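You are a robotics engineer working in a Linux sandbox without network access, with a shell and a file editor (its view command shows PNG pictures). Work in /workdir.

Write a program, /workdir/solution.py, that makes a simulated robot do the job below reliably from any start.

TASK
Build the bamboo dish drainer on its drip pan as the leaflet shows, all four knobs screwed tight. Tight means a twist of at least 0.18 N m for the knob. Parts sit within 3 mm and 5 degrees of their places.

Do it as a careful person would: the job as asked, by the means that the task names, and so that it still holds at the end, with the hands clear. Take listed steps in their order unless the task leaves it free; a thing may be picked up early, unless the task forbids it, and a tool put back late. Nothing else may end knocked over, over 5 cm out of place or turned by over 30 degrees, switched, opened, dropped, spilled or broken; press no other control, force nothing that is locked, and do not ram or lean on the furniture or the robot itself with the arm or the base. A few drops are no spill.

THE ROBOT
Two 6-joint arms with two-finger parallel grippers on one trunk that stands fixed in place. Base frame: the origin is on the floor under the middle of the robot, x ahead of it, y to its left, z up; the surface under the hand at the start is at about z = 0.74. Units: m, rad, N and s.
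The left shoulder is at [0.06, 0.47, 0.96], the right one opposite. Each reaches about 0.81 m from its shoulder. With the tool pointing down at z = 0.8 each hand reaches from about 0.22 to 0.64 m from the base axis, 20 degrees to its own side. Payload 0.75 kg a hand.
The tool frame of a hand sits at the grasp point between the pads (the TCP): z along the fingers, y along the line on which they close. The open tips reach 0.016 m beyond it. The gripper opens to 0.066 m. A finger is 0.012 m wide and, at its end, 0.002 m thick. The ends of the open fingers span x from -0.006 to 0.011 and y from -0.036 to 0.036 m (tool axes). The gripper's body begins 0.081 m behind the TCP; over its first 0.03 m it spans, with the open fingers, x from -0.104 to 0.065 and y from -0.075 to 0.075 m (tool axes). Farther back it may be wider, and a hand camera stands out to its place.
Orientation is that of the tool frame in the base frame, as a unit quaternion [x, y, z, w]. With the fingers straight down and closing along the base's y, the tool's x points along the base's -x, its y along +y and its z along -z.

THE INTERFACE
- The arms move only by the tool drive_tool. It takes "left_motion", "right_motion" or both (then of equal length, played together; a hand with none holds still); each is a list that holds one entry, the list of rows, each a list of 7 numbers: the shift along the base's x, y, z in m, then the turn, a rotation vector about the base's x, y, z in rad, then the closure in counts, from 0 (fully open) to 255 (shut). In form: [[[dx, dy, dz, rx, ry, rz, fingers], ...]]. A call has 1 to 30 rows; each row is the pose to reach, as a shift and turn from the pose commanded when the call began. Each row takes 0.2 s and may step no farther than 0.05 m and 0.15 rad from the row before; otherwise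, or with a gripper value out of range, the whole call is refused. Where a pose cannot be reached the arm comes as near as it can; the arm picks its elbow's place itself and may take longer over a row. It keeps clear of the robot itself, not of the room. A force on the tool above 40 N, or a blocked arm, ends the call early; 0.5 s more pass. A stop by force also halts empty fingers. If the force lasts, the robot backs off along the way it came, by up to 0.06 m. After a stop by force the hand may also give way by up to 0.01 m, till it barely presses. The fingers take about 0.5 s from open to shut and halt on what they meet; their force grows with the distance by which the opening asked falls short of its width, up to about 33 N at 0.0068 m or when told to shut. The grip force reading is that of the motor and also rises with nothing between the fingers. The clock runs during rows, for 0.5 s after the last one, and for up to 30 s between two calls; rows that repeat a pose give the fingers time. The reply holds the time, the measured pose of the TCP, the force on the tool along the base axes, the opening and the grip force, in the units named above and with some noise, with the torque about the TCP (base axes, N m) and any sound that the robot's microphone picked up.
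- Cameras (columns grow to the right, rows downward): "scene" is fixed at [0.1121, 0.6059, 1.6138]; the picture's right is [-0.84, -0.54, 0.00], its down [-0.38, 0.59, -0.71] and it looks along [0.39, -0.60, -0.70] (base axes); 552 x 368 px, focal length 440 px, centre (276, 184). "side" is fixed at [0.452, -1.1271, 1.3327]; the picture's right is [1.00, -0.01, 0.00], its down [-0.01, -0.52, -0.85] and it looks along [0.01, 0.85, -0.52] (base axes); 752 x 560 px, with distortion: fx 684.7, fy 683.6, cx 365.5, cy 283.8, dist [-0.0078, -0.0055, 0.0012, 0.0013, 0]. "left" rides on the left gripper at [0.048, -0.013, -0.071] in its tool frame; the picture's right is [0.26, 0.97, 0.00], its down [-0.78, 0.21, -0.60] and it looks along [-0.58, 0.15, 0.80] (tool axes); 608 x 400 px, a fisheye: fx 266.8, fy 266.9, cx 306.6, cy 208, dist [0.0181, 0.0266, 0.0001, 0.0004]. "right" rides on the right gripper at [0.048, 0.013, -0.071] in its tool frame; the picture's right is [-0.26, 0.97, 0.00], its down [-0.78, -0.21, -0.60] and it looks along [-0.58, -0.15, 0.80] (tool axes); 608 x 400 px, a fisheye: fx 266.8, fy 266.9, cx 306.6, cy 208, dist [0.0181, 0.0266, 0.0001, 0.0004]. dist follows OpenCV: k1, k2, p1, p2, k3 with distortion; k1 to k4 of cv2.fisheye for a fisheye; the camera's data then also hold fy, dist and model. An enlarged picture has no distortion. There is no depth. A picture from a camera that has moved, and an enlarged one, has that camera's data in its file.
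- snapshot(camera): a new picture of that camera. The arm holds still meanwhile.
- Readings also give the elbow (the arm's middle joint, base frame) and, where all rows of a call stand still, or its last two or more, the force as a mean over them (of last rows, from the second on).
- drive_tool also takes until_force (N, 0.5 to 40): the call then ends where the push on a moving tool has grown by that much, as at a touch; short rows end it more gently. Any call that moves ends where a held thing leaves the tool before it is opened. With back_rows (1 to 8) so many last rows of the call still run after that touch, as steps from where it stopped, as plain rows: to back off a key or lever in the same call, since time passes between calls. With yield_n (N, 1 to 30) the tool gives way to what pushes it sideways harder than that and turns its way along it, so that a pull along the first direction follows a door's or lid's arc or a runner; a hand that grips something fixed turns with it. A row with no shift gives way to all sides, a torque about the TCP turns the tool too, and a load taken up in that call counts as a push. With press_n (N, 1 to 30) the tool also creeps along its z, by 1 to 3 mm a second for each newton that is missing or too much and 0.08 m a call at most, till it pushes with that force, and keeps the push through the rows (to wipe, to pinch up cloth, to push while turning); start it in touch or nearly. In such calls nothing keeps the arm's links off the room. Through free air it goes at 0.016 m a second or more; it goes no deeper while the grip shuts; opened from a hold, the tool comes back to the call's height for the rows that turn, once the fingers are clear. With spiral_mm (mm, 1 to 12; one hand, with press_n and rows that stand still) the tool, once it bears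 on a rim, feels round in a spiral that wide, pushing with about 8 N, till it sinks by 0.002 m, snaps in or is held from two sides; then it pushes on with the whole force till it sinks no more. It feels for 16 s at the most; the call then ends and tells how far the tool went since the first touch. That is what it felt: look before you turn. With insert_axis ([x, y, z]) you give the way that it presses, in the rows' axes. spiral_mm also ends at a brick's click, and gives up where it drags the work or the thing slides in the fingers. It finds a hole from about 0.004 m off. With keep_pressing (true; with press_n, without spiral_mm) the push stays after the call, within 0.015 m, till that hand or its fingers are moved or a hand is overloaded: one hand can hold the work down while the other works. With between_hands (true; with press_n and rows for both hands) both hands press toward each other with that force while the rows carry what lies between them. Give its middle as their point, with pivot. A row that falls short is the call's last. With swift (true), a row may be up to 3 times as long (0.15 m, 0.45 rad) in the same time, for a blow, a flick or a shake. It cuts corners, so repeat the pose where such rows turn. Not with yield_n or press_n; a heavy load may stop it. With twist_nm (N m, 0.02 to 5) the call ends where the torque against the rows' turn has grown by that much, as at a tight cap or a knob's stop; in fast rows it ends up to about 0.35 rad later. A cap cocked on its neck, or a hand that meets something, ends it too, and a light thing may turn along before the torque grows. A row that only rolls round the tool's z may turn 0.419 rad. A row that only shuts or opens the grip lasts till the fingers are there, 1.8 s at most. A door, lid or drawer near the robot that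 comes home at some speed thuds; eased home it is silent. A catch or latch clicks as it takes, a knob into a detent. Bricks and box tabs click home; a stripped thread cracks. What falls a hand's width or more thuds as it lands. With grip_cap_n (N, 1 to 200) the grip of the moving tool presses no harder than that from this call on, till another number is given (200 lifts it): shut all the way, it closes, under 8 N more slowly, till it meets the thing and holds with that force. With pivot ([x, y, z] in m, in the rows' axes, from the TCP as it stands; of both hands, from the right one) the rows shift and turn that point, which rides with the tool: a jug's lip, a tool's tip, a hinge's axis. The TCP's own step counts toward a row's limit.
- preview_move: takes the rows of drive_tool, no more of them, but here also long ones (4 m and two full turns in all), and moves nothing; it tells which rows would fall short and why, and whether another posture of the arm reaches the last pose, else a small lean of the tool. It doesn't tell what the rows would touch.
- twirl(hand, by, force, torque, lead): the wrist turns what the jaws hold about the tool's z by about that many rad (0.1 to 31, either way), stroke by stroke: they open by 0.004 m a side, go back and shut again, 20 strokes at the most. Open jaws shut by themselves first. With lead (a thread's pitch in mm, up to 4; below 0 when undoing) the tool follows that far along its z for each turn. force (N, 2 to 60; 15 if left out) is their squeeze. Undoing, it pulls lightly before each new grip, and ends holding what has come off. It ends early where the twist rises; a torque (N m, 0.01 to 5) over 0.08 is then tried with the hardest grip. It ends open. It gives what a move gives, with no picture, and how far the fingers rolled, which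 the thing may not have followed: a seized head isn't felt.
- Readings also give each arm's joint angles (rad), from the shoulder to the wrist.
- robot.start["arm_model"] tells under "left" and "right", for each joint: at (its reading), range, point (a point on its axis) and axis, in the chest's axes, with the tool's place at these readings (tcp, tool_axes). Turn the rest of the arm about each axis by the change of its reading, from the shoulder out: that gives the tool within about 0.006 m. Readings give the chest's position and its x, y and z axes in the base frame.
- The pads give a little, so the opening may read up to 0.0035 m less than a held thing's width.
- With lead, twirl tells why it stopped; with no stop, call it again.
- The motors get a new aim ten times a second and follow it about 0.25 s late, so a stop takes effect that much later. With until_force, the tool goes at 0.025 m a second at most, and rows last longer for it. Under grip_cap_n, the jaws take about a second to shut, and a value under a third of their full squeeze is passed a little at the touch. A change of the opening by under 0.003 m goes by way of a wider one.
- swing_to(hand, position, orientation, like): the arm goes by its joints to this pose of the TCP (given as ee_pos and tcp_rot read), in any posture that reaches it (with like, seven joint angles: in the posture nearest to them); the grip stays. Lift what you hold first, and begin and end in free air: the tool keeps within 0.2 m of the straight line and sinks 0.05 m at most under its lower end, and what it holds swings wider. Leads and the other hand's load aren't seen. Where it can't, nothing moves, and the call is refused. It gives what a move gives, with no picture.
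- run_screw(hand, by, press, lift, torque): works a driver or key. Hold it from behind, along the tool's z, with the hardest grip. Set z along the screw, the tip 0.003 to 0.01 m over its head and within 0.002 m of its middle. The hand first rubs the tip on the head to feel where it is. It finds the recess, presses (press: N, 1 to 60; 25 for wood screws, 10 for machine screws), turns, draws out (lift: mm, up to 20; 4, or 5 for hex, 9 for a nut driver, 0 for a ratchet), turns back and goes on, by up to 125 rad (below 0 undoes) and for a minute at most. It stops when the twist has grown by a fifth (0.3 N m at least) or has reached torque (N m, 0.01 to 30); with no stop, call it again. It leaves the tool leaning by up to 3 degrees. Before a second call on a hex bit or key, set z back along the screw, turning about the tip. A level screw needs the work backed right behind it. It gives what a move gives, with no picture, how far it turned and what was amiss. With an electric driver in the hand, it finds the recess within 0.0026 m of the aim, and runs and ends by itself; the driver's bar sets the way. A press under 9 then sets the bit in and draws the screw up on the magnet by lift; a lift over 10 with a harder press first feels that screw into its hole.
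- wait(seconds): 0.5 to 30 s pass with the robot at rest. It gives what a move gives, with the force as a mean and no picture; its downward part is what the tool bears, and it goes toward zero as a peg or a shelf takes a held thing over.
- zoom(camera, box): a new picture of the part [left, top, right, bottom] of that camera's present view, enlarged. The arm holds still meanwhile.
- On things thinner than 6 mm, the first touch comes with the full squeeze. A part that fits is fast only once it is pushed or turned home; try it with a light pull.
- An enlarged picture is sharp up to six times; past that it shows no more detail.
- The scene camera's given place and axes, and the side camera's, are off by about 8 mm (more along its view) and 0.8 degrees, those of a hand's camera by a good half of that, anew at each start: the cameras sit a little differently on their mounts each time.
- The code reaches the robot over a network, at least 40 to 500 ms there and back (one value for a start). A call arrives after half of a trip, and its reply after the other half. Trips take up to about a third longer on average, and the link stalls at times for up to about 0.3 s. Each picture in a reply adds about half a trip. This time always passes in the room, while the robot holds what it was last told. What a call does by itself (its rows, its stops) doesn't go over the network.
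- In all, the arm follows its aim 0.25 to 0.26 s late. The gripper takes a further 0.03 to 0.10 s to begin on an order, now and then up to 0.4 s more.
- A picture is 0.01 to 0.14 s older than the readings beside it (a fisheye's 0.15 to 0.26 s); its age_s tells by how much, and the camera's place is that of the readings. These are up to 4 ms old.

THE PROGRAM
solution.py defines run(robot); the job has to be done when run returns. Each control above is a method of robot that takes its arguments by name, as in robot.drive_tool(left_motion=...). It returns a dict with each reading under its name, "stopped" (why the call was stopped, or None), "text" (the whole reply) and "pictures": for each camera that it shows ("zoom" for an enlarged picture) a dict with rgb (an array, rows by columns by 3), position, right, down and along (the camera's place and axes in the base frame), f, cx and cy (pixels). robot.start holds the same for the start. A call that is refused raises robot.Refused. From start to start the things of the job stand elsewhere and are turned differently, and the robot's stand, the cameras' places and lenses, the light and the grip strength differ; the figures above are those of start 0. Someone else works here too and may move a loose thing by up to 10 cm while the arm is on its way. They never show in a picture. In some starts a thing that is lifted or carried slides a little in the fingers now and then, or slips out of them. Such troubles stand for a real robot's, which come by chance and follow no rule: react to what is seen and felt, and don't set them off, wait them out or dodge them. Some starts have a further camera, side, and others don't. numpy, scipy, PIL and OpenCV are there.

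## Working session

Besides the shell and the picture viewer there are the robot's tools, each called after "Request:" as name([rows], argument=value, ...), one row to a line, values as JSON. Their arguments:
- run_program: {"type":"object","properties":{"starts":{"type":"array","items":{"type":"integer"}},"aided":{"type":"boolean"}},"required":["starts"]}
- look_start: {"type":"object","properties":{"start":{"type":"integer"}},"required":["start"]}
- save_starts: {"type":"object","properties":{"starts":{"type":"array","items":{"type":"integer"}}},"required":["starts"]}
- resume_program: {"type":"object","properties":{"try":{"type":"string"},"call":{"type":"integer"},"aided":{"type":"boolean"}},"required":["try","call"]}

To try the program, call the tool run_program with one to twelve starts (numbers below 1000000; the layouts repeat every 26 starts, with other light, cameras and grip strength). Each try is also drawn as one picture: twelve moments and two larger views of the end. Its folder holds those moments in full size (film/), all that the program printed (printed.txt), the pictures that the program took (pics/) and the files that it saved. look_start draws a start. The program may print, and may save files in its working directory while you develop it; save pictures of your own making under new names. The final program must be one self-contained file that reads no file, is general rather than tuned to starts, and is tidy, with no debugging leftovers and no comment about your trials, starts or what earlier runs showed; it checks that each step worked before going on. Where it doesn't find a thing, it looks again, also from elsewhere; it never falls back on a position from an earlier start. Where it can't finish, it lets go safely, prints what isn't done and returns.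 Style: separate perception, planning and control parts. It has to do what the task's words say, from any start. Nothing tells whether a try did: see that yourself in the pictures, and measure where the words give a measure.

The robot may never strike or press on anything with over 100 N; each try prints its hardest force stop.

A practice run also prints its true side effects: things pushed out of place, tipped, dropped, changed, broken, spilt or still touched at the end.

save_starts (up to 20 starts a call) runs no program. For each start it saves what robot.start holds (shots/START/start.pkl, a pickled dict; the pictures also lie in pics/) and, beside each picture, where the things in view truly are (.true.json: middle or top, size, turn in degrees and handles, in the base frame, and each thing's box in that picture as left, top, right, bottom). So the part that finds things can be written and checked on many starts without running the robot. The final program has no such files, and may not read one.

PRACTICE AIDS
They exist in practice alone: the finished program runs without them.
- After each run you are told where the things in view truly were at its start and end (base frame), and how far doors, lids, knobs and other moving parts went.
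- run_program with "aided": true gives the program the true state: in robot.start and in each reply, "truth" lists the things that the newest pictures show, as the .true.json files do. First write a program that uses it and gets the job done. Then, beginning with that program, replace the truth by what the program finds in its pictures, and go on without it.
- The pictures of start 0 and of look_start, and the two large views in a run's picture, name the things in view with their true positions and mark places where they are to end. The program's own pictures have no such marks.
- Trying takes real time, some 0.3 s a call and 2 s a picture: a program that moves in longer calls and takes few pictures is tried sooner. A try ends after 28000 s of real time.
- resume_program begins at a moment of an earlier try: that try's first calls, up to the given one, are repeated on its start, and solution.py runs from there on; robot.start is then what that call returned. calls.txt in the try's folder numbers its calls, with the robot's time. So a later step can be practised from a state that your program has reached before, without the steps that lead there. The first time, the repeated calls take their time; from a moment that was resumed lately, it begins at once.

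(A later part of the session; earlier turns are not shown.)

```bash
cd /workdir && cat src/g_control.py src/h_workshop.py
```

```text
# ======================================================================================
# Control
# ======================================================================================

FULL_SQUEEZE = 200


class Setback(Exception):
    """A step went wrong in a way that a new look and a new attempt may mend."""


class Arm:
    """Moves one arm to true poses, allowing for its sag and for the friction in its joints.

    A joint stays put until its aim is LAG beyond where it would come to rest without friction.
    """

    COMPLIANCE = np.array([10, 2.45, 2.4, 13, 8, 45]) * 1e-3
    LAG = np.array([2.5, 11, 6, 3, 3, 2]) * 1e-3
    MASSES = ((1, UPPER_ARM / 2, 0.8), (2, FOREARM * Z / 2, 0.73), (6, np.array([-0.015, 0, -0.11]), 0.8))

    def __init__(self, rig, linkage):
        self.rig, self.linkage, self.name = rig, linkage, linkage.name
        self.slack = np.zeros(6)
        self.closure = 0
        self.force, self.twist = np.zeros(3), 0.0

    def take_readings(self, reply):
        tool = pose(Rotation.from_quat(reply[self.name + "_tcp_rot"]).as_matrix(), reply[self.name + "_ee_pos"])
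        joints = self.linkage.read_joints(tool)
        self.slack = np.clip(self.slack + self.linkage.joints - joints, -self.LAG, self.LAG)
        self.linkage.joints, self.linkage.gap = joints, reply[self.name + "_finger_gap"]
        self.force, self.twist = np.array(reply[self.name + "_force"]), -tool[:3, 2] @ reply[self.name + "_torque"]

    def sag(self, joints):
        frames = self.linkage.frames(joints)
        torques = np.zeros(6)
        for link, centre, mass in self.MASSES:
            moments = np.cross(transform(frames[link], centre) - frames[:6, :3, 3], -9.81 * mass * Z)
            torques += (moments * Linkage.axes(frames)).sum(1) * (np.arange(6) <= link)
        return self.COMPLIANCE * torques

    def aim(self):
        """The joint angles that the motors are aiming at, as far as the readings tell."""
        return self.linkage.joints - self.sag(self.linkage.joints) + self.slack

    def drive(self, aims, pace=1.0, **options):
        """Sends the motors' aim through these joint angles, in rows as long as the pace allows."""
        def span(a, b):
            step = difference(a, b)
            return max(length(step[:3]) / 0.045, length(step[3:]) / 0.14)

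        aim, before = self.aim(), self.linkage.joints
        corners = [self.linkage.read_pose(joints) for joints in (aim, *aims)]
        marks = np.cumsum([0] + [span(a, b) + 1e-6 for a, b in itertools.pairwise(corners)])
        places = np.interp(np.linspace(0, marks[-1], int(marks[-1] / pace) + 2), marks, np.arange(len(marks)))
        tools = [displaced(corners[int(k)], k % 1 * difference(corners[int(k) + 1], corners[int(k)]))
                 for k in places[:-1]] + 2 * [corners[-1]]
        for first in range(0, len(tools) - 1, 30):
            reply = self.send([difference(tool, tools[first]) for tool in tools[first + 1:first + 31]], **options)
            if reply["stopped"]:
                self.slack = np.zeros(6)
                raise Setback(f"the {self.name} arm was stopped: {reply['stopped']}")
        moved = self.linkage.joints - before
        way = np.sign(aims[-1] - (aim, *aims)[-2])
        return way, moved, aims[-1] + self.sag(self.linkage.joints) - self.linkage.joints

    def steer(self, aims, pace=1.0):
        way, moved, slack = self.drive(aims, pace)
        sliding = (len(aims) > 1) | (moved * way > 0.004)
        self.slack = np.where(sliding, way * self.LAG, np.clip(slack, -self.LAG, self.LAG))

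    def send(self, steps, closures=None, **options):
        rows = [[*map(float, step), closure] for step, closure in zip(steps, closures or itertools.repeat(self.closure))]
        return self.rig.call("drive_tool", **{self.name + "_motion": [rows]}, **options)

    def follow(self, path, pace=1.0):
        """Moves the joints along a path of postures."""
        aims, slack = [], self.slack
        for before, joints in itertools.pairwise([self.linkage.joints, *path]):
            slack = np.clip(slack + 6 * (joints - before), -self.LAG, self.LAG)
            aims.append(joints - self.sag(joints) + slack)
        self.drive(aims, pace)
        self.slack = slack
        TRACE("follow", self, path[-1])

    def glide(self, goal, pace=0.5):
        """Moves the tool in a straight line."""
        start = self.linkage.pose()
        step = difference(goal, start)
        count = int(length(step[:3]) / 0.015 + length(step[3:]) / 0.1) + 1
        self.follow([self.linkage.solve(displaced(start, step * (k + 1) / count)) for k in range(count)], pace)

    def drag(self, tools):
        """Pulls something over the table through these poses. The arm trails, so the aim leads and at last gives way again."""
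        self.follow(self.linkage.solve(tools), 0.25)
        leads = []
        while True:
            behind = difference(tools[-1], self.linkage.pose()) * (1, 1, 0, 0, 0, 0)
            leads.append(behind)
            TRACE("note", "behind", behind[:2] / MM, self.force, self.twist, self.linkage.gap)
            if length(behind) < 0.003 or len(leads) > 3 or length(sum(leads)) > 0.05:
                break
            self.send(np.linspace(0, behind, 4)[1:])
        self.send(np.linspace(0, -sum(leads), 4)[1:])

    def nudge(self, wanted, point, pace=0.25):
        """Moves a point that rides on the tool by a small way. The aim is only shifted, since it turns in coarse steps."""
        linkage = self.linkage
        jacobian = linkage.jacobian(linkage.joints)
        to_joints = np.linalg.inv(jacobian)[:, :3]
        to_point = adjoint(shift(linkage.pose()[:3, 3] - point))[:3] @ jacobian
        step = np.zeros(3)
        for _ in range(40):
            slack = self.slack + to_joints @ step
            step += 0.6 * (wanted - to_point @ (slack - np.clip(slack, -self.LAG, self.LAG)))
        self.steer([linkage.read_joints(shift(step) @ linkage.read_pose(self.aim()))], pace)

    def settle(self, goal, tolerance=0.001):
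        for _ in range(5):
            error = difference(goal, self.linkage.pose())
            TRACE("settle", self, error)
            if length(error[3:]) > 0.03:
                self.glide(goal)
            elif length(error[:3] * (1, 1, 0.7)) > tolerance:
                self.nudge(error[:3], goal[:3, 3])
            else:
                return

    def set_gap(self, gap):
        """The fingers take this gap during the next move."""
        self.closure = int(np.clip(255 * (1 - gap / 0.0655), 0, 255))

    def easing(self):
        """The shift of the aim that takes the slack out of the joints, so that a jolt won't move the tool."""
        step = -self.linkage.jacobian(self.linkage.joints)[:3] @ self.slack
        self.slack = np.zeros(6)
        return step

    def grip(self, gap, squeeze=FULL_SQUEEZE):
        step, before = np.r_[self.easing(), 0, 0, 0], self.closure
        self.set_gap(gap)
        self.send([step, step], [before, self.closure], grip_cap_n=squeeze)

    def stroke(self, gap, angle, sink=0.0, stride=0.4, squeeze=FULL_SQUEEZE, **options):
        """Sets the fingers, lowers the aim and rolls the tool; tells whether the roll was cut short."""
        axis, before, step = self.linkage.read_pose(self.aim())[:3, 2], self.closure, self.easing()
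        rolls = [np.r_[step - sink * Z, roll * axis] for roll in np.linspace(0, angle, int(np.ceil(abs(angle) / stride)) + 1)]
        self.set_gap(gap)
        reply = self.send(2 * [np.r_[step, 0, 0, 0]] + rolls, [before] + [self.closure] * (len(rolls) + 1),
                          grip_cap_n=squeeze, **options)
        self.slack = np.zeros(6)
        return bool(reply["stopped"])


class Rig:
    """The robot: its two arms and their cameras."""

    PICTURE_AGE = 0.26

    def __init__(self, robot):
        self.robot, self.has_moved = robot, False
        start = robot.start
        self.arms = [Arm(self, Linkage(name, np.add(start["chest position"], start["arm_model"][name]["point"][1])))
                     for name in ("right", "left")]
        for arm in self.arms:
            arm.take_readings(start)
            arm.slack = np.zeros(6)

    def other(self, arm):
        return self.arms[arm is self.arms[0]]

    def call(self, control, **arguments):
        try:
            reply = getattr(self.robot, control)(**arguments)
        except self.robot.Refused as refusal:
            raise Setback(f"the robot refused a move: {refusal}") from refusal
        self.has_moved = control != "zoom"
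        if self.has_moved:
            for arm in self.arms:
                arm.take_readings(reply)
        TRACE("call", control, arguments, reply)
        return reply

    def picture(self, arm, window):
        """A picture is older than its readings, so it is put off until the arms have been at rest that long."""
        time.sleep(self.PICTURE_AGE * self.has_moved)
        reply = self.call("zoom", camera=arm.name, box=[int(edge) for edge in window])
        return View(reply["pictures"]["zoom"], arm.linkage, self.other(arm).linkage)


# ======================================================================================
# Control: moving about and looking
# ======================================================================================

def bounds(part):
    return transform(part.pose(), part.kind.bounds)


class Workshop:
    """Joins the robot to the scene: moves that keep clear of things, and looks that update the scene."""

    PARKED = np.array([-0.2, -0.35, 1.95, 0.0, 1.4, 0.0])
    SURVEY = np.array([
        (0.06, 0.12, 1.76, 0.18, 0.67, 2.6), (0.42, 0.22, 1.97, 1.1, 0.35, 1.45), (0.75, 0.0, 1.9, 0.62, 0.81, 1.4),
        (-0.64, 0.13, 1.83, 0.72, 1.03, 1.0), (0.45, 0.32, 1.51, 0.59, 1.12, 0.7), (0.34, 0.32, 1.29, 0.2, 1.58, 0.0),
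        (-0.53, 0.05, 1.98, 0.35, 1.43, -1.2), (0.58, -0.24, 2.45, -0.48, 0.43, -2.2)])
    WIDE = (110, 10, 500, 390)

    def __init__(self, robot):
        self.rig = Rig(robot)
        self.arms = self.rig.arms
        self.scene = Scene([arm.linkage for arm in self.arms])
        self.outlooks = {arm: outlooks(arm.linkage) for arm in self.arms}
        self.table_rgb = {}

    @staticmethod
    def mirrored(arm, posture):
        return posture * np.where((1, 0, 0, 1, 0, 1), -arm.linkage.side, 1)

    def arm_of(self, linkage):
        return self.arms[self.scene.linkages.index(linkage)]

    def held(self, arm):
        return next((part for part in self.scene.parts if part.parent is arm.linkage), None)

    def travel(self, arm, posture, insist=True):
        path = Space(self.scene, arm.linkage).path(posture)
        if path is None and insist:
            self.park(self.rig.other(arm), False)
            path = Space(self.scene, arm.linkage).path(posture)
        if path is None:
            raise Setback(f"the {arm.name} arm has no clear path")
        arm.follow(path)

    def park(self, arm, insist=True):
        posture = np.r_[self.mirrored(arm, self.PARKED)[:5], arm.linkage.joints[5]]
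        if abs(posture - arm.linkage.joints).max() > 0.1:
            self.travel(arm, posture, insist)

    def approach(self, arm, tool, height):
        """Brings the tool to a height above a pose, with the other arm out of the way down to it."""
        space = Space(self.scene, arm.linkage)
        headroom = space.headroom(tool, height)
        postures = arm.linkage.solve(shift(np.outer((headroom, 0), Z)) @ tool)
        if space.separation(postures).min() < 0.025:
            self.park(self.rig.other(arm))
        self.travel(arm, postures[0])

    def withdraw(self, arm, least=0.03):
        """Lifts the hand straight up until it is free to travel."""
        tool = arm.linkage.pose()
        height = Space(self.scene, arm.linkage).headroom(tool, least)
        if height:
            arm.glide(shift(height * Z) @ tool)

    def survey(self):
        views = []
        for arm in self.arms:
            self.park(self.rig.other(arm))
            own = []
            for posture in self.mirrored(arm, self.SURVEY):
                self.travel(arm, np.minimum(posture, (0.15, 9, 9, 9, 9, 9)) if arm.linkage.side > 0 else posture)
                own.append(self.rig.picture(arm, self.WIDE))
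            self.table_rgb[arm] = table_colour(own)
            for view in own:
                view.balance(self.table_rgb[arm])
            views += own
        return views

    def picture(self, arm, points=None):
        """A wide view, or one enlarged to what the camera sees of the points."""
        window = self.WIDE
        if points is not None:
            pixels = np.clip(lens_pixels(arm.linkage.pose() @ arm.linkage.mount(), points), (50, 0), (558, 400))
            low, high = pixels.min(0) - 14, pixels.max(0) + 14
            middle, half = (low + high) / 2, np.maximum((high - low) / 2, 50)
            window = np.clip([middle - half, middle + half], 0, LENS_SIZE).ravel()
        view = self.rig.picture(arm, window)
        view.balance(self.table_rgb[arm])
        return view

    def look(self, arms, points, *doubtful):
        evidence = self.scene.update([self.picture(arm, points) for arm in arms], doubtful)
        TRACE("look", evidence)
        return evidence

    def go_and_see(self, arm, points, parts, earlier=(), ahead=()):
        """Brings the camera to where it best sees the points, which lie on the parts, and returns its place."""
        other = self.rig.other(arm).linkage
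        solids = other.solids(other.joints, other.gap) + self.scene.solids(parts)
        space = Space(self.scene, arm.linkage, ahead)
        for posture in itertools.islice(viewpoints(space, self.outlooks[arm], points, solids, earlier), 8):
            if np.array_equal(posture, arm.linkage.joints):
                break
            path = space.path(posture)
            if path is not None:
                arm.follow(path)
                break
        return (arm.linkage.pose() @ arm.linkage.mount())[:3, 3]

    def seek(self):
        """Looks for the parts whose places are unknown: first where they were last, then all over the table."""
        scene = self.scene
        places = [part.last_place[:2] for part in scene.parts if part.local is None and part.last_place is not None]
        rounds = [(scene.table[0, 0] + x, y) for x in (0.1, 0.3) for y in np.linspace(*scene.table[:, 1] + (0.15, -0.15), 4)]
        for place in places + rounds:
            if all(part.located for part in scene.parts):
                return
            area = np.r_[place, TABLE] + box((-0.14, 0.14), (-0.14, 0.14), (0,))
            arm = min(self.arms, key=lambda each: length(each.linkage.shoulder[:2] - place) + bool(self.held(each)))
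            self.park(self.rig.other(arm))
            eyes, views = [], []
            for _ in range(2):
                eyes.append(self.go_and_see(arm, area, scene.parts, eyes))
                views.append(self.picture(arm))
            TRACE("views", views)
            self.review(views)
        if not all(part.located for part in scene.parts):
            raise Setback("some parts are nowhere to be seen")

    def review(self, views):
        """Finds afresh those loose parts that the views don't show in their places."""
        scene = self.scene
        loose = [part for part in scene.located() if part.parent is None]
        for part in loose:
            scene.loosen(part, lying(0.001, 0.005))
        evidence = scene.observe(views, reaches=(12, 6))
        TRACE("look", evidence)
        for part in loose:
            if evidence[part].refutes and best_views(views, part.middle(), 1):
                scene.lose(part)
        found = find_parts(scene, views, scene.parts)
        if found:
            evidence = scene.observe(views, reaches=(8, 4))
            TRACE("look", evidence)
```

```bash
cd /workdir && cat src/i_handling.py src/j_job.py
```

```text
# ======================================================================================
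# Control: handling parts
# ======================================================================================

# How far a part may shift and turn in the fingers, in the tool's axes, and when it is let go.
SLIPPING = np.array([0.003, 0.0005, 0.003, 0.01, 0.06, 0.03])
SETTLING = np.r_[[0.0015] * 3, [0.02] * 3]
# Twists in N m at which a knob has met the rail, and at which it is well past the 0.18 N m asked for.
SNUG, TIGHT = 0.13, 0.3


class Handler(Workshop):
    """Picks parts up, passes them on, puts them down and fits them."""

    def expect(self, evidence, part):
        if pooled([evidence[each] for each in self.scene.group(part)]).refutes:
            self.scene.lose(part)
            raise Setback(f"the {part} is not where it was")

    def close_on(self, arm, part, hold):
        arm.settle(part.pose() @ hold.tool)
        arm.grip(0)
        TRACE("note", "closed", arm.linkage.gap, hold.width)
        if not -0.0045 < arm.linkage.gap - hold.width < 0.002:
            arm.grip(hold.width + OPENING)
            raise Setback(f"the fingers missed the {part}")

    def take_hold(self, part, hold):
        arm = self.arm_of(hold.linkage)
        arm.set_gap(hold.width + OPENING)
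        self.approach(arm, part.pose() @ hold.tool, APPROACH)
        planned = part.pose() @ hold.tool
        self.scene.loosen(part.root(), lying(0.002, 0.01))
        evidence = self.look([arm], bounds(part), part.root())
        self.expect(evidence, part.root())
        self.expect(evidence, part)
        if length(difference(part.pose() @ hold.tool, planned)[:3]) > 0.008:
            raise Setback(f"the {part} has moved")
        arm.glide(shift(0.008 * Z) @ part.pose() @ hold.tool)
        self.close_on(arm, part, hold)
        return arm

    def recover(self):
        """After a setback: notes what the hands have lost, frees them from what they shouldn't hold and lifts them clear."""
        for arm in self.arms:
            part = self.held(arm)
            if part:
                arm.grip(0)
                if arm.linkage.gap < 0.004:
                    self.scene.lose(part)
            if not self.held(arm) and arm.closure == 255:
                arm.grip(arm.linkage.gap + OPENING)
            self.withdraw(arm, 0)

    def pick(self, part, hold):
        arm = self.take_hold(part, hold)
        self.scene.put(part, arm.linkage, part.pose(), SETTLING)
        self.withdraw(arm, 0.11 if part.kind in PEGS else APPROACH)

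    def let_go(self, arm, part, parent):
        frame = part.pose()
        arm.grip(arm.linkage.gap + OPENING)
        self.scene.put(part, parent, frame, SETTLING)

    def check_load(self, part, arms, points, *others):
        """Looks at how a part sits in the fingers."""
        if part.parent.gap < 0.004:
            raise Setback(f"the {part} has left the fingers")
        return self.look(arms, points, part, *others)

    def put_down(self, part, frame):
        """A part that can't be made out in the hand is lowered until it touches, and has to be found again."""
        arm = self.arm_of(part.parent)
        self.approach(arm, frame @ inverse(part.local), 0.035)
        self.scene.loosen(part, SLIPPING, arm.linkage.pose())
        if self.check_load(part, [arm], np.vstack([bounds(part), transform(frame, part.kind.bounds)]))[part].refutes:
            arm.send([np.r_[-0.035 * Z, 0, 0, 0]], until_force=12)
            self.let_go(arm, part, None)
            self.scene.lose(part)
        else:
            arm.glide(shift(0.005 * Z) @ frame @ inverse(part.local))
            arm.settle(frame @ inverse(part.local), 0.002)
            self.let_go(arm, part, None)
            self.scene.put(part, None, frame, lying(0.003, 0.03))
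        self.withdraw(arm)

    def hand_over(self, part, frame, hold):
        giver, taker = self.arm_of(part.parent), self.arm_of(hold.linkage)
        back = shift(-APPROACH * Z)
        self.park(taker)
        self.approach(giver, frame @ inverse(part.local), 0)
        taker.set_gap(hold.width + 2 * OPENING)
        self.travel(taker, taker.linkage.solve(part.pose() @ hold.tool @ back), False)
        self.scene.loosen(part, SLIPPING, giver.linkage.pose())
        if not self.check_load(part, self.arms, bounds(part))[part].confirms:
            raise Setback(f"the {part} can't be made out in the hand")
        taker.glide(part.pose() @ hold.tool)
        self.close_on(taker, part, hold)
        giver.grip(giver.linkage.gap + 2 * OPENING)
        self.scene.put(part, taker.linkage, taker.linkage.pose() @ inverse(hold.tool), SETTLING)
        giver.glide(giver.linkage.pose() @ back)

    def unsettle(self, part=None):
        """Allows that the rack has moved a little, and a part in the fingers too."""
        self.scene.loosen(self.scene.pan, lying(0.0015, 0.008))
        self.scene.sway(0.015)
        if part:
            self.scene.loosen(part, SLIPPING, part.parent.pose())

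    def watch(self, fitting, arm, tools, eyes):
        """Brings the other hand's camera to a fresh side of a seat, clear of the poses in which an arm will work there."""
        rack = [fitting.part, *self.scene.group(self.scene.pan)]
        eyes.append(self.go_and_see(self.rig.other(arm), fitting.mates(), rack, eyes[-1:], arm.linkage.solve(tools)))

    def sight(self, fitting):
        """Measures a held part against its seat with both cameras; tells whether the result can be relied on."""
        scene, part = self.scene, fitting.part
        TRACE("before", part)
        evidence = self.check_load(part, self.arms, fitting.area(), scene.pan)
        rack = pooled([evidence[each] for each in scene.group(scene.pan) if each.kind in (fitting.seat.bearer, *RAILS)])
        doubt = scene.doubt(part, fitting.seat.keys, scene.pan)
        TRACE("sighted", fitting, doubt)
        if not (rack.confirms and evidence[part].confirms):
            self.unsettle(part)
            return False
        return doubt < 0.001

    def lower(self, fitting, height):
        """Moves a part to a height right above its seat, and returns by how much it stays too high."""
        arm = self.arm_of(fitting.part.parent)
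        arm.nudge(height * Z - fitting.offsets().mean(0), fitting.part.pose()[:3, 3])
        TRACE("note", "lowered to", height / MM, fitting.offsets() / MM, arm.force)
        return fitting.offsets()[:, 2].mean() - height

    def enter(self, fitting):
        """Lines a part up just above its seat and lowers it until it is in, or is held up."""
        arm, entry, depth = self.arm_of(fitting.part.parent), fitting.seat.entry, fitting.depth()
        arm.glide(fitting.tool(entry + 0.006))
        for height in (0.0045, 0.0035, 0.003, 0.0025, 0.002):
            self.lower(fitting, entry + height)
            if length(fitting.offsets()[:, :2].mean(0)) < 0.0005:
                break
        for height in np.linspace(entry - 0.003, depth - 0.0015, int((entry - depth) / 0.007) + 2):
            if self.lower(fitting, height) > 0.005:
                break

    def fit(self, part, seat, frame):
        arm, scene, eyes = self.arm_of(part.parent), self.scene, []
        fitting = Fitting(scene, part, seat, inverse(scene.pan.pose()) @ frame)
        self.approach(arm, fitting.tool(0), seat.entry + 0.02)
        self.unsettle(part)
        self.watch(fitting, arm, fitting.tool(0)[None], eyes)
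        self.sight(fitting)
        for _ in range(5):
            if not fitting.is_feasible():
                raise Setback(f"the {part} can't go in as it now sits in the fingers")
            arm.glide(fitting.tool(seat.entry + 0.012))
            self.watch(fitting, arm, fitting.tool(0)[None], eyes)
            if not self.sight(fitting):
                continue
            TRACE("save", "lined", fitting)
            self.enter(fitting)
            self.unsettle(part)
            self.sight(fitting)
            if fitting.has_entered():
                break
        else:
            raise Setback(f"the {part} doesn't go in")
        self.let_go(arm, part, scene.pan)
        part.seat = seat
        self.withdraw(arm)
        self.check_seat(fitting)

    def check_seat(self, fitting):
        part = fitting.part
        self.unsettle()
        self.expect(self.look(self.arms, fitting.area(), self.scene.pan, part), part)
        TRACE("note", "released", fitting.offsets() / MM, part.pose()[:2, 2] / MM)
        if not fitting.is_home():
            part.seat, part.tight = part.seat if part.tight else None, False
            raise Setback(f"the {part} doesn't sit right")

    def screw(self, knob, linkage):
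        """Runs a knob down its thread stroke by stroke, and tightens it."""
        arm, scene, fitting = self.arm_of(linkage), self.scene, Fitting.of_seated(self.scene, knob)
        wide, snug = 0.048, False
        arm.set_gap(wide)
        self.approach(arm, screwing_tool(fitting, linkage), 0.02)
        rolls = screwing_tool(fitting, linkage) @ KNOB.spins
        self.watch(fitting, arm, rolls, [])
        if Space(scene, linkage).separation(linkage.solve(rolls)).min() < 0.015:
            self.park(self.rig.other(arm))
        arm.glide(shift(0.006 * Z) @ screwing_tool(fitting, linkage))
        for _ in range(16):
            scene.put(knob, scene.pan, shift(np.clip(fitting.offsets()[0, 2], 0, THREAD * MM) * Z) @ fitting.goal(),
                      np.array([3e-4, 3e-4, 0.001, 0.01, 0.01, 0]), seat=fitting.seat)
            self.unsettle()
            self.look([self.rig.other(arm)], fitting.area(), scene.pan)
            arm.settle(screwing_tool(fitting, linkage), 0.0012)
            if snug:
                knob.tight = arm.stroke(0, 0.5, stride=0.02, twist_nm=TIGHT) or arm.twist > TIGHT - 0.03
                snug = arm.twist > SNUG
            else:
                snug = arm.stroke(0, JOINT_HIGH[5] - linkage.joints[5], sink=0.002, squeeze=22, twist_nm=SNUG)
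            TRACE("note", "stroke", snug, knob.tight, arm.twist, linkage.gap, linkage.joints[5], fitting.offsets() / MM, (linkage.pose()[:3, 3] - fitting.goal()[:3, 3]) / MM, arm.force)
            if linkage.gap < 0.022:
                knob.tight = False
                break
            if knob.tight:
                break
            arm.stroke(wide, JOINT_LOW[5] - linkage.joints[5], sink=-0.003)
        arm.grip(wide)
        self.withdraw(arm)
        scene.loosen(knob, SETTLING)
        self.check_seat(fitting)
        if not knob.tight:
            raise Setback("a knob hasn't come tight")

    def slide(self, hold, sweep):
        """Pulls the pan through these poses. It can swivel between the fingers, so it is looked for afterwards."""
        scene = self.scene
        arm = self.take_hold(scene.pan, hold)
        grasp = inverse(scene.pan.pose()) @ arm.linkage.pose()
        TRACE("save", "slide", (hold, sweep))
        try:
            arm.drag(sweep[1:] @ grasp)
        finally:
            point = arm.linkage.pose()[:3, 3]
            frame = flat_pose(*point[:2], heading(arm.linkage.pose() @ inverse(grasp))) @ shift(-grasp[:3, 3] * (1, 1, 0))
            scene.put(scene.pan, None, frame, lying(0.004, 0.06), shift(point))
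            scene.sway(0.02)
        arm.grip(hold.width + OPENING)
        self.withdraw(arm)
        self.go_and_see(self.rig.other(arm), bounds(scene.pan), scene.group(scene.pan))
        self.expect(self.look(self.arms, bounds(scene.pan), scene.pan), scene.pan)
        TRACE("note", "pan off", difference(scene.pan.pose(), sweep[-1]) / MM, "turned", difference(sweep[-1], sweep[0]) / MM)
# ======================================================================================
# The job
# ======================================================================================

class Job:
    """Works through the leaflet's steps. Each move is chosen afresh from the scene as it then is."""

    def __init__(self, robot):
        self.hands = Handler(robot)
        self.scene = self.hands.scene
        self.home_yaw = self.planned_step = self.slide = None

    def get_bearings(self):
        scene = self.scene
        views = self.hands.survey()
        if not calibrate(scene, views) or not scene.pan.located:
            raise Setback("the parts can't be made out")
        map_surroundings(scene, views)
        if scene.pan.pose()[:2, 1] @ (1, -0.3) < 0:
            scene.put(scene.pan, None, scene.pan.pose() @ turn(Z, np.pi), lying(0.002, 0.01))
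        self.home_yaw = heading(scene.pan.pose())

    def open_seats(self):
        taken = [part.seat for part in self.scene.parts]
        return next(filter(None, ([seat for seat in step if seat not in taken] for step in LEAFLET)), [])

    def router(self, part):
        seats = self.open_seats()
        if self.slide or not any(seat.kind is part.kind for seat in seats):
            return clearing_router(self.scene, part, self.slide.sweep if self.slide else ())
        return seating_router(self.scene, part, seats)

    def carry_on(self, router):
        part = router.part
        while part.parent in self.scene.linkages:
            leg = router.leg()
            TRACE("op", "leg", part, leg)
            if leg.frame is None:
                raise Setback(f"there is no way on for the {part}")
            if leg.taker:
                self.hands.hand_over(part, leg.frame, leg.taker)
            elif router.seating and leg.goal is not None:
                self.hands.fit(part, self.open_seats()[leg.goal], leg.frame)
            else:
                self.hands.put_down(part, leg.frame)

    def move_one_of(self, parts):
        plan = best_pick([self.router(part) for part in parts])
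        if plan:
            router, hold = plan
            TRACE("op", "pick", router.part, hold)
            self.hands.pick(router.part, hold)
            self.carry_on(router)
        return bool(plan)

    def move_pan(self):
        blockers = self.slide.blockers(self.scene)
        if blockers and self.move_one_of(blockers):
            return
        slide, self.slide = self.slide, None
        if blockers:
            raise Setback("the pan's way can't be cleared")
        TRACE("op", "slide", self.scene.pan, slide)
        self.hands.slide(slide.hold, slide.sweep)

    def advance(self):
        scene, seats = self.scene, self.open_seats()
        parts = [part for part in scene.located() if not part.seat and any(seat.kind is part.kind for seat in seats)]
        step = next(step for step in LEAFLET if seats[0] in step)
        held = [part for part in scene.parts if part.parent in scene.linkages]
        if not all(part.located for part in scene.parts):
            self.hands.seek()
        elif held:
            self.carry_on(self.router(held[0]))
        elif self.slide:
            self.move_pan()
        elif step is not self.planned_step:
            self.planned_step, self.slide = step, plan_slide(scene, seats, parts, self.home_yaw, False)
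        elif not self.move_one_of(parts):
            self.slide = plan_slide(scene, seats, parts, self.home_yaw, True)
            if not self.slide:
                raise Setback("no part can be brought to its place")


def run(robot):
    job = Job(robot)
    job.get_bearings()
    while job.open_seats():
        job.advance()
```

```bash
cd /workdir && cat dev/harness.py; echo ------; cat dev/mock.py; echo ------; cat dev/sim.py; echo -----; cat dev/mk.sh; cat dev/ed.py; cat last.sh; cat ov.py
```

```text
"""Dev harness: tracing, overlay pictures, state pickles for resume_program."""
from tools import *
import traceback
class H: n=0;t=0;last=None;verbose=1;job=None;stop=None;t0=time.time();truth=None;reply=None
SKIP=('left_','right_','chest','time','left joints','right joints','truth')
PATCH=dict(slide=None,planned_step=None)
class Halt(BaseException): pass
def xy(F): return '(%.2f,%.2f,%d)'%(F[0,3],F[1,3],np.degrees(heading(F)))
def gd(h): T=h.tool;return h.linkage.name[0].upper()+'%d/%d'%(abs(T[0,3]+.012*T[0,2])*1e3,np.degrees(np.arccos(min(1,-T[2,2]))).round())
def fmt(x):
    if isinstance(x,np.ndarray): return '['+' '.join('%.1f'%v for v in x.ravel())+']'
    return '%.4g'%x if isinstance(x,float) else str(x)
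def say(*a): print(f'[{H.n}]',*map(fmt,a),flush=True,file=open('log.txt','a') if '/runs/' in os.getcwd() else sys.stdout)
def trace(tag,*a):
    if tag=='call':
        H.n+=1;c,k,r=a
        if 'time' in r: H.t=r['time'];H.reply=r
        H.truth=r.get('truth');print(H.n,c,H.t,'%.2f %.2f'%(time.time()-H.t0,time.process_time()),file=open('times.txt','a'))
        ex=[l for l in r['text'].split('\n') if not l.startswith(SKIP)] if c!='zoom' else []
        if ex or r['stopped']: say('CALL',c,r['stopped'],ex)
    elif tag=='fit': H.last=a[0]
    elif tag=='look': overlay();say('   look',ev(a[0]))
    elif tag=='views': pass
    elif tag=='before': H.before=a[0].local
    elif tag=='sighted': p=a[0].part;say('   sighted: in hand',difference(inverse(p.local),inverse(H.before))*1e3,'doubt %.2f'%(a[1]*1e3),'off',a[0].offsets()*1e3)
    elif tag=='recapture': say('    recapture',a[0],'%d/%.0f'%(a[2].points,a[2].share*100)) if not a[1].any() or a[2].share>.7 else 0
    elif tag=='alone': say('alone',len(a[0]),float(np.mean(a[0])))
    elif tag=='calibrated': say('calibrated',float(np.mean([e.share for e in a[0].values()])))
    elif tag=='lead' and H.n>34: say('    lead',a[0],float(a[1]),a[2]*1e3,[round(float(x),2) for x in a[3]])
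    elif tag=='note': say('  ',*a)
    elif tag=='save': save(*a)
    elif tag=='op':
        x=a[2];say('OP',a[0],a[1],xy(a[1].pose()),gd(x) if a[0]=='pick' else (gd(x.hold),xy(x.sweep[-1])) if a[0]=='slide' else (x.frame is not None and xy(x.frame),x.goal is not None and int(x.goal),x.taker and gd(x.taker)),'t %d real %d cpu %d'%(H.t,time.time()-H.t0,time.process_time()))
    elif tag=='settle' and H.verbose>1: say('    settle',a[1]*1e3)
    elif tag=='follow' and H.verbose>2: say('    follow err',(a[1]-a[0].linkage.joints)*1e3)
lib.TRACE=trace
def overlay(name=''):
    if H.last: montage([draw(o) for o in H.last[:4]],len(H.last[:4]),f'ov_{H.n:04d}{name}.jpg')
CONST={**{k.name:k for k in LOOSE_KINDS+list(PEGS)},**{f'st{i}':s for i,s in enumerate(LEAFLET)},**{f'seat{i}_{j}':x for i,s in enumerate(LEAFLET) for j,x in enumerate(s)}}
class P(pickle.Pickler):
    def persistent_id(s,o): return 'robot' if o is H.job.hands.rig.robot else next((k for k,v in CONST.items() if v is o),None)
def save(name,extra=None):
    P(open(f'state_{H.n}.pkl','wb')).dump((H.job,H.n,extra));say('SAVED',name)
    if H.stop and H.stop(name,extra): raise Halt()
def load(robot,run,n):
    class U(pickle.Unpickler):
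        def persistent_load(s,k): return robot if k=='robot' else CONST[k]
    H.job,H.n,extra=U(open(f'/workdir/runs/{run}/state_{n}.pkl','rb')).load()
    for p in H.job.scene.parts: p.__dict__={**Part(p.kind).__dict__,**p.__dict__}
    for k,v in PATCH.items(): H.job.__dict__.setdefault(k,v)
    H.job.hands.rig.has_moved=True
    if robot:
        for a in H.job.hands.arms: a.take_readings(robot.start)
    return H.job,extra
def ev(e): return ' '.join(f'{p.kind.name.split()[-1][:2]}:{v.points}/{v.share*100:.0f}' for p,v in e.items() if v.points>=12)
def mm(v): return (np.array(v)*1e3).round(1)
def go(job,limit=6):
    try:
        while job.open_seats() and limit:
            save('step')
            try: job.advance()
            except Setback as s: say('SETBACK',s);limit-=1;save('setback');job.hands.recover()
    except Halt: pass
    except Exception: say(traceback.format_exc()[-900:])
def begin(robot):
    H.job=Job(robot);H.job.get_bearings();return H.job
------
"""Runs the whole job on a kinematic mock robot without pictures."""
from harness import *
import harness,sim
class Mock:
    class Refused(Exception): pass
    def __init__(s,n):
        s.start=pickle.load(open(f'/workdir/shots/{n}/start.pkl','rb'));s.t=0;s.gap={h:.066 for h in('left','right')};s.width=.02;s.rng=np.random.default_rng(int(os.environ.get('SEED',0)))
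        s.cmd={h:pose(Rotation.from_quat(s.start[h+'_tcp_rot']).as_matrix(),s.start[h+'_ee_pos']) for h in s.gap};s.pics=0
    def reply(s,text=''):
        r=dict(time=s.t,text=text,stopped=None)
        for a in H.job.hands.arms:
            h=a.name;q=a.linkage.read_joints(s.cmd[h]);q=q+a.sag(q);q=np.clip(a.linkage.joints,q-a.LAG,q+a.LAG);T=a.linkage.read_pose(q)
            r.update({h+'_tcp_rot':Rotation.from_matrix(T[:3,:3]).as_quat(),h+'_ee_pos':T[:3,3],h+'_finger_gap':s.gap[h],h+'_force':[0,0,0],h+'_torque':[0,0,0]})
        return r
    def drive_tool(s,**k):
        for h in s.gap:
            if h+'_motion' in k:
                R=np.array(k[h+'_motion'][0]);assert len(R)<=30;T=[s.cmd[h]]+[displaced(s.cmd[h],r[:6]) for r in R];D=np.array([difference(b,a) for a,b in zip(T,T[1:])])
                assert length(D[:,:3]).max()<=.05 and length(D[:,3:]).max()<=.15,D
                s.cmd[h]=T[-1];s.t+=.7+.2*len(R);s.gap[h]=(1-R[-1,6]/255)*.0655 if R[-1,6]<255 else min(s.gap[h],s.width-.0012) if len(R)==1 and not R[0,:6].any() else s.gap[h]
        return s.reply()
    def twirl(s,**k): s.t+=20;s.gap[k['hand']]=.036;return s.reply('tight')
def mock(n):
    r=Mock(n);job=H.job=Job(r);H.n=0;s=sim.from_survey(n);h=job.hands
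    for a,l in zip(h.arms,s.linkages): l.joints=a.linkage.joints;a.linkage=l
    job.scene=h.scene=s;job.home_yaw=heading(s.pan.pose())
    def picture(*a): r.pics+=1
    def observe(views,**k):
        for p in s.parts:
            if p.parent in s.linkages: p.local=small_pose(r.rng.normal(size=6)*[5e-4,2e-4,5e-4,.002,.008,.002])@p.local
        s.covariance*=.01
        return {p:Evidence(100,.9) for p in s.located()}
    h.picture=picture;s.observe=observe;c=h.close_on
    def close_on(arm,part,hold,*a): r.width=hold.width;c(arm,part,hold,*a)
    h.close_on=close_on
    log=[];harness.save=lambda *a:None
    def say2(*a):
        t=' '.join(map(fmt,a))
        if V: print(H.n,t)
        elif a[0]=='OP': log.append(' '+str(a[2])[:4]+':'+a[4] if a[1]=='pick' else ' SLIDE'+a[4][0][0]+a[4][1] if a[1]=='slide' else ':'+a[4][2] if a[4][2] else '' if a[4][1] is not False and not job.slide else '>%s'%a[4][0])
        elif a[0]=='SETBACK' or 'Error' in t: log.append(' !!'+t)
    harness.say=say2;t=time.time();go(job);print(n,'calls',H.n,'pics',r.pics,'t %d cpu %d'%(r.t,time.time()-t),'DONE' if not job.open_seats() else 'FAIL',''.join(log),flush=True)
if __name__=='__main__':
    V='v' in sys.argv
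    for n in sys.argv[1:]:
        if n!='v': mock(n)
------
"""Kinematic dry run of the planner on survey data or on layouts from the truth files."""
from tools import *
def from_survey(n):
    s,V,tr=load_survey('/workdir/runs/010_start%s'%n);f='/workdir/runs/010_start%s/scene2.pkl'%n
    if not os.path.exists(f):
        calibrate(s,V);map_surroundings(s,V);pickle.dump(([l.errors for l in s.linkages],[p.local for p in s.parts],s.table,[(x.corners/MM,x.material,F) for x,F in s.fixtures]),open(f,'wb'))
    E,P,s.table,fx=pickle.load(open(f,'rb'));s.fixtures=[(Solid(c,m),F) for c,m,F in fx]
    for l,e in zip(s.linkages,E): l.errors=e
    for p,l in zip(s.parts,P): p.local=l
    if s.pan.pose()[:2,1]@(1,-.3)<0: s.pan.local=s.pan.local@turn(Z,np.pi)
    return s
def xy(F): return '(%.2f,%.2f,%d)'%(F[0,3],F[1,3],np.degrees(heading(F)))
def gd(T): return '%d/%d'%(abs(T[0,3]+.012*T[0,2])*1e3,np.degrees(np.arccos(min(1,-T[2,2]))).round())
def carry(s,router,hold,seats,log):
    p=router.part;txt=p.kind.name.split()[0][:5]
    for _ in range(5):
        p.parent=hold.linkage;p.local=inverse(hold.tool);hold.linkage.gap=hold.width-.0015;txt+=':'+hold.linkage.name[0].upper()+gd(hold.tool)
        leg=router.leg();assert leg.frame is not None
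        if not leg.taker: break
        hold=leg.taker
    if leg.goal is not None and seats: p.parent=s.pan;p.local=inverse(s.pan.pose())@leg.frame;p.seat=seats[leg.goal]
    else: p.parent=None;p.local=leg.frame;txt+='>'+xy(leg.frame)
    log.append(txt)
def dry(s):
    log=['pan'+xy(s.pan.pose()),'table',str(s.table.round(2).ravel())];yaw=heading(s.pan.pose())
    for stage in LEAFLET:
        fresh=True
        for it in range(25):
            seats=[x for x in stage if not any(p.seat is x for p in s.parts)]
            if not seats: break
            parts=[p for p in s.parts if not p.seat and any(x.kind is p.kind for x in seats)]
            plan=None if fresh else best_pick([seating_router(s,p,seats) for p in parts])
            if plan: carry(s,*plan,seats,log);continue
            sl=plan_slide(s,seats,parts,yaw,not fresh)
            if sl is None and not fresh: return log+['STUCK']
            fresh=False
            if sl:
                for b in sl.blockers:
                    plan=best_pick([clearing_router(s,b,sl.sweep)])
                    if not plan: return log+['CANNOT CLEAR '+str(b)]
                    carry(s,*plan,None,log)
                s.pan.local=sl.sweep[-1];log.append('SLIDE:'+sl.hold.linkage.name[0].upper()+xy(sl.sweep[-1]))
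        else: return log+['LOOP']
    return log
if __name__=='__main__':
    for n in sys.argv[1:]:
        s=from_survey(n);t=time.time();print(n,' '.join(dry(s)),'t %.0f'%(time.time()-t),flush=True)
-----
#!/bin/bash
cd /workdir; python3 build.py; cd dev
echo "$@" | xargs -n1 -P2 timeout 100 python3 mock.py 2>&1 | cut -c1-${W:-1000}
def sub(f,a,b,n=1):
    import glob
    f=glob.glob('/workdir/src/*'+f+'*.py')[0] if '/' not in f else f;s=open(f).read()
    assert s.count(a)>=1,('missing',a[:70]);assert n==0 or s.count(a)==n,('count',s.count(a),a[:70]);open(f,'w').write(s.replace(a,b))
def between(f,a,b,new):
    """replace from a up to (not including) b; b=None: to the end"""
    import glob
    f=glob.glob('/workdir/src/*'+f+'*.py')[0] if '/' not in f else f;s=open(f).read();assert s.count(a)==1,(s.count(a),a)
    i=s.index(a);j=len(s) if b is None else s.index(b,i+len(a));open(f,'w').write(s[:i]+new+s[j:])
#!/bin/bash
ls -d /workdir/runs/*/ | sort | tail -${1:-1}
import sys,glob
from mont import montage
from PIL import Image
d=sys.argv[1];lo,hi=int(sys.argv[2]),int(sys.argv[3]);ims=[];lab=[]
for f in sorted(glob.glob(d+'/ov_*.jpg')):
    n=int(f.split('ov_')[1][:4])
    if lo<=n<=hi:
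        im=Image.open(f)
        for k in range(im.width//608): ims.append(im.crop((k*608,0,k*608+608,608)));lab.append(n)
ims=ims[:12];montage(ims,min(len(ims),3 if len(ims)<7 else 4),'/workdir/pics/m1.png',float(sys.argv[4]) if len(sys.argv)>4 else .7,lab)
```

```bash
cd /workdir; cat dev/c2.py; ls runs | tail -20; df -h . | tail -1
```

```text
"""calibration on saved surveys, with the joint errors drawn anew"""
from tools import *
n=int(sys.argv[1]);run=glob.glob(f'/workdir/runs/0[12][034]_start{n}');run=[r for r in run if r.split('/')[-1][:3] in('010','023','024','025')];run=max(run)
out=[]
lib.TRACE=lambda tag,*a: out.append('%d/%.2f'%(len(a[0]),np.mean(a[0]))) if tag=='alone' else out.append('all %.2f'%np.mean([e.share for e in a[0].values()])) if tag=='calibrated' else None
E=None
for seed in range(int(sys.argv[2])):
    s,V=load_survey(run);t=time.time();out.clear()
    if E is not None:
        rng=np.random.default_rng(seed+100*n)
        for l,e in zip(s.linkages,E):
            d=e-rng.normal(size=6)*[.012,.015,.015,.04,.035,.055]
            for v in V:
                if v.linkage is l: v.joints=v.joints+d
    ok=calibrate(s,V)
    if seed==0:
        E=[l.errors[:6].copy() for l in s.linkages];out.append(str((np.array(E)*1e3).round().astype(int).tolist()))
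        if ok and not os.path.exists(f'maps/{n}.pkl'):
            map_surroundings(s,V);pickle.dump(([l.errors for l in s.linkages],[p.local for p in s.parts],s.table,[(x.corners/MM,x.material,F) for x,F in s.fixtures]),open(f'/workdir/dev/maps/{n}.pkl','wb'))
    print(n,seed,ok,[str(p) for p in s.parts if p.local is None],*out,'%.0fs'%(time.time()-t),flush=True)
020_start2
021_start2
022_start2
023_start10
023_start11
023_start12
023_start13
023_start14
023_start15
023_start16
024_start17
024_start18
024_start19
024_start20
024_start23
024_start24
024_start25
025_start12
026_start2
027_start0
/dev/vda        252G  2.7G   79G   4% /
```

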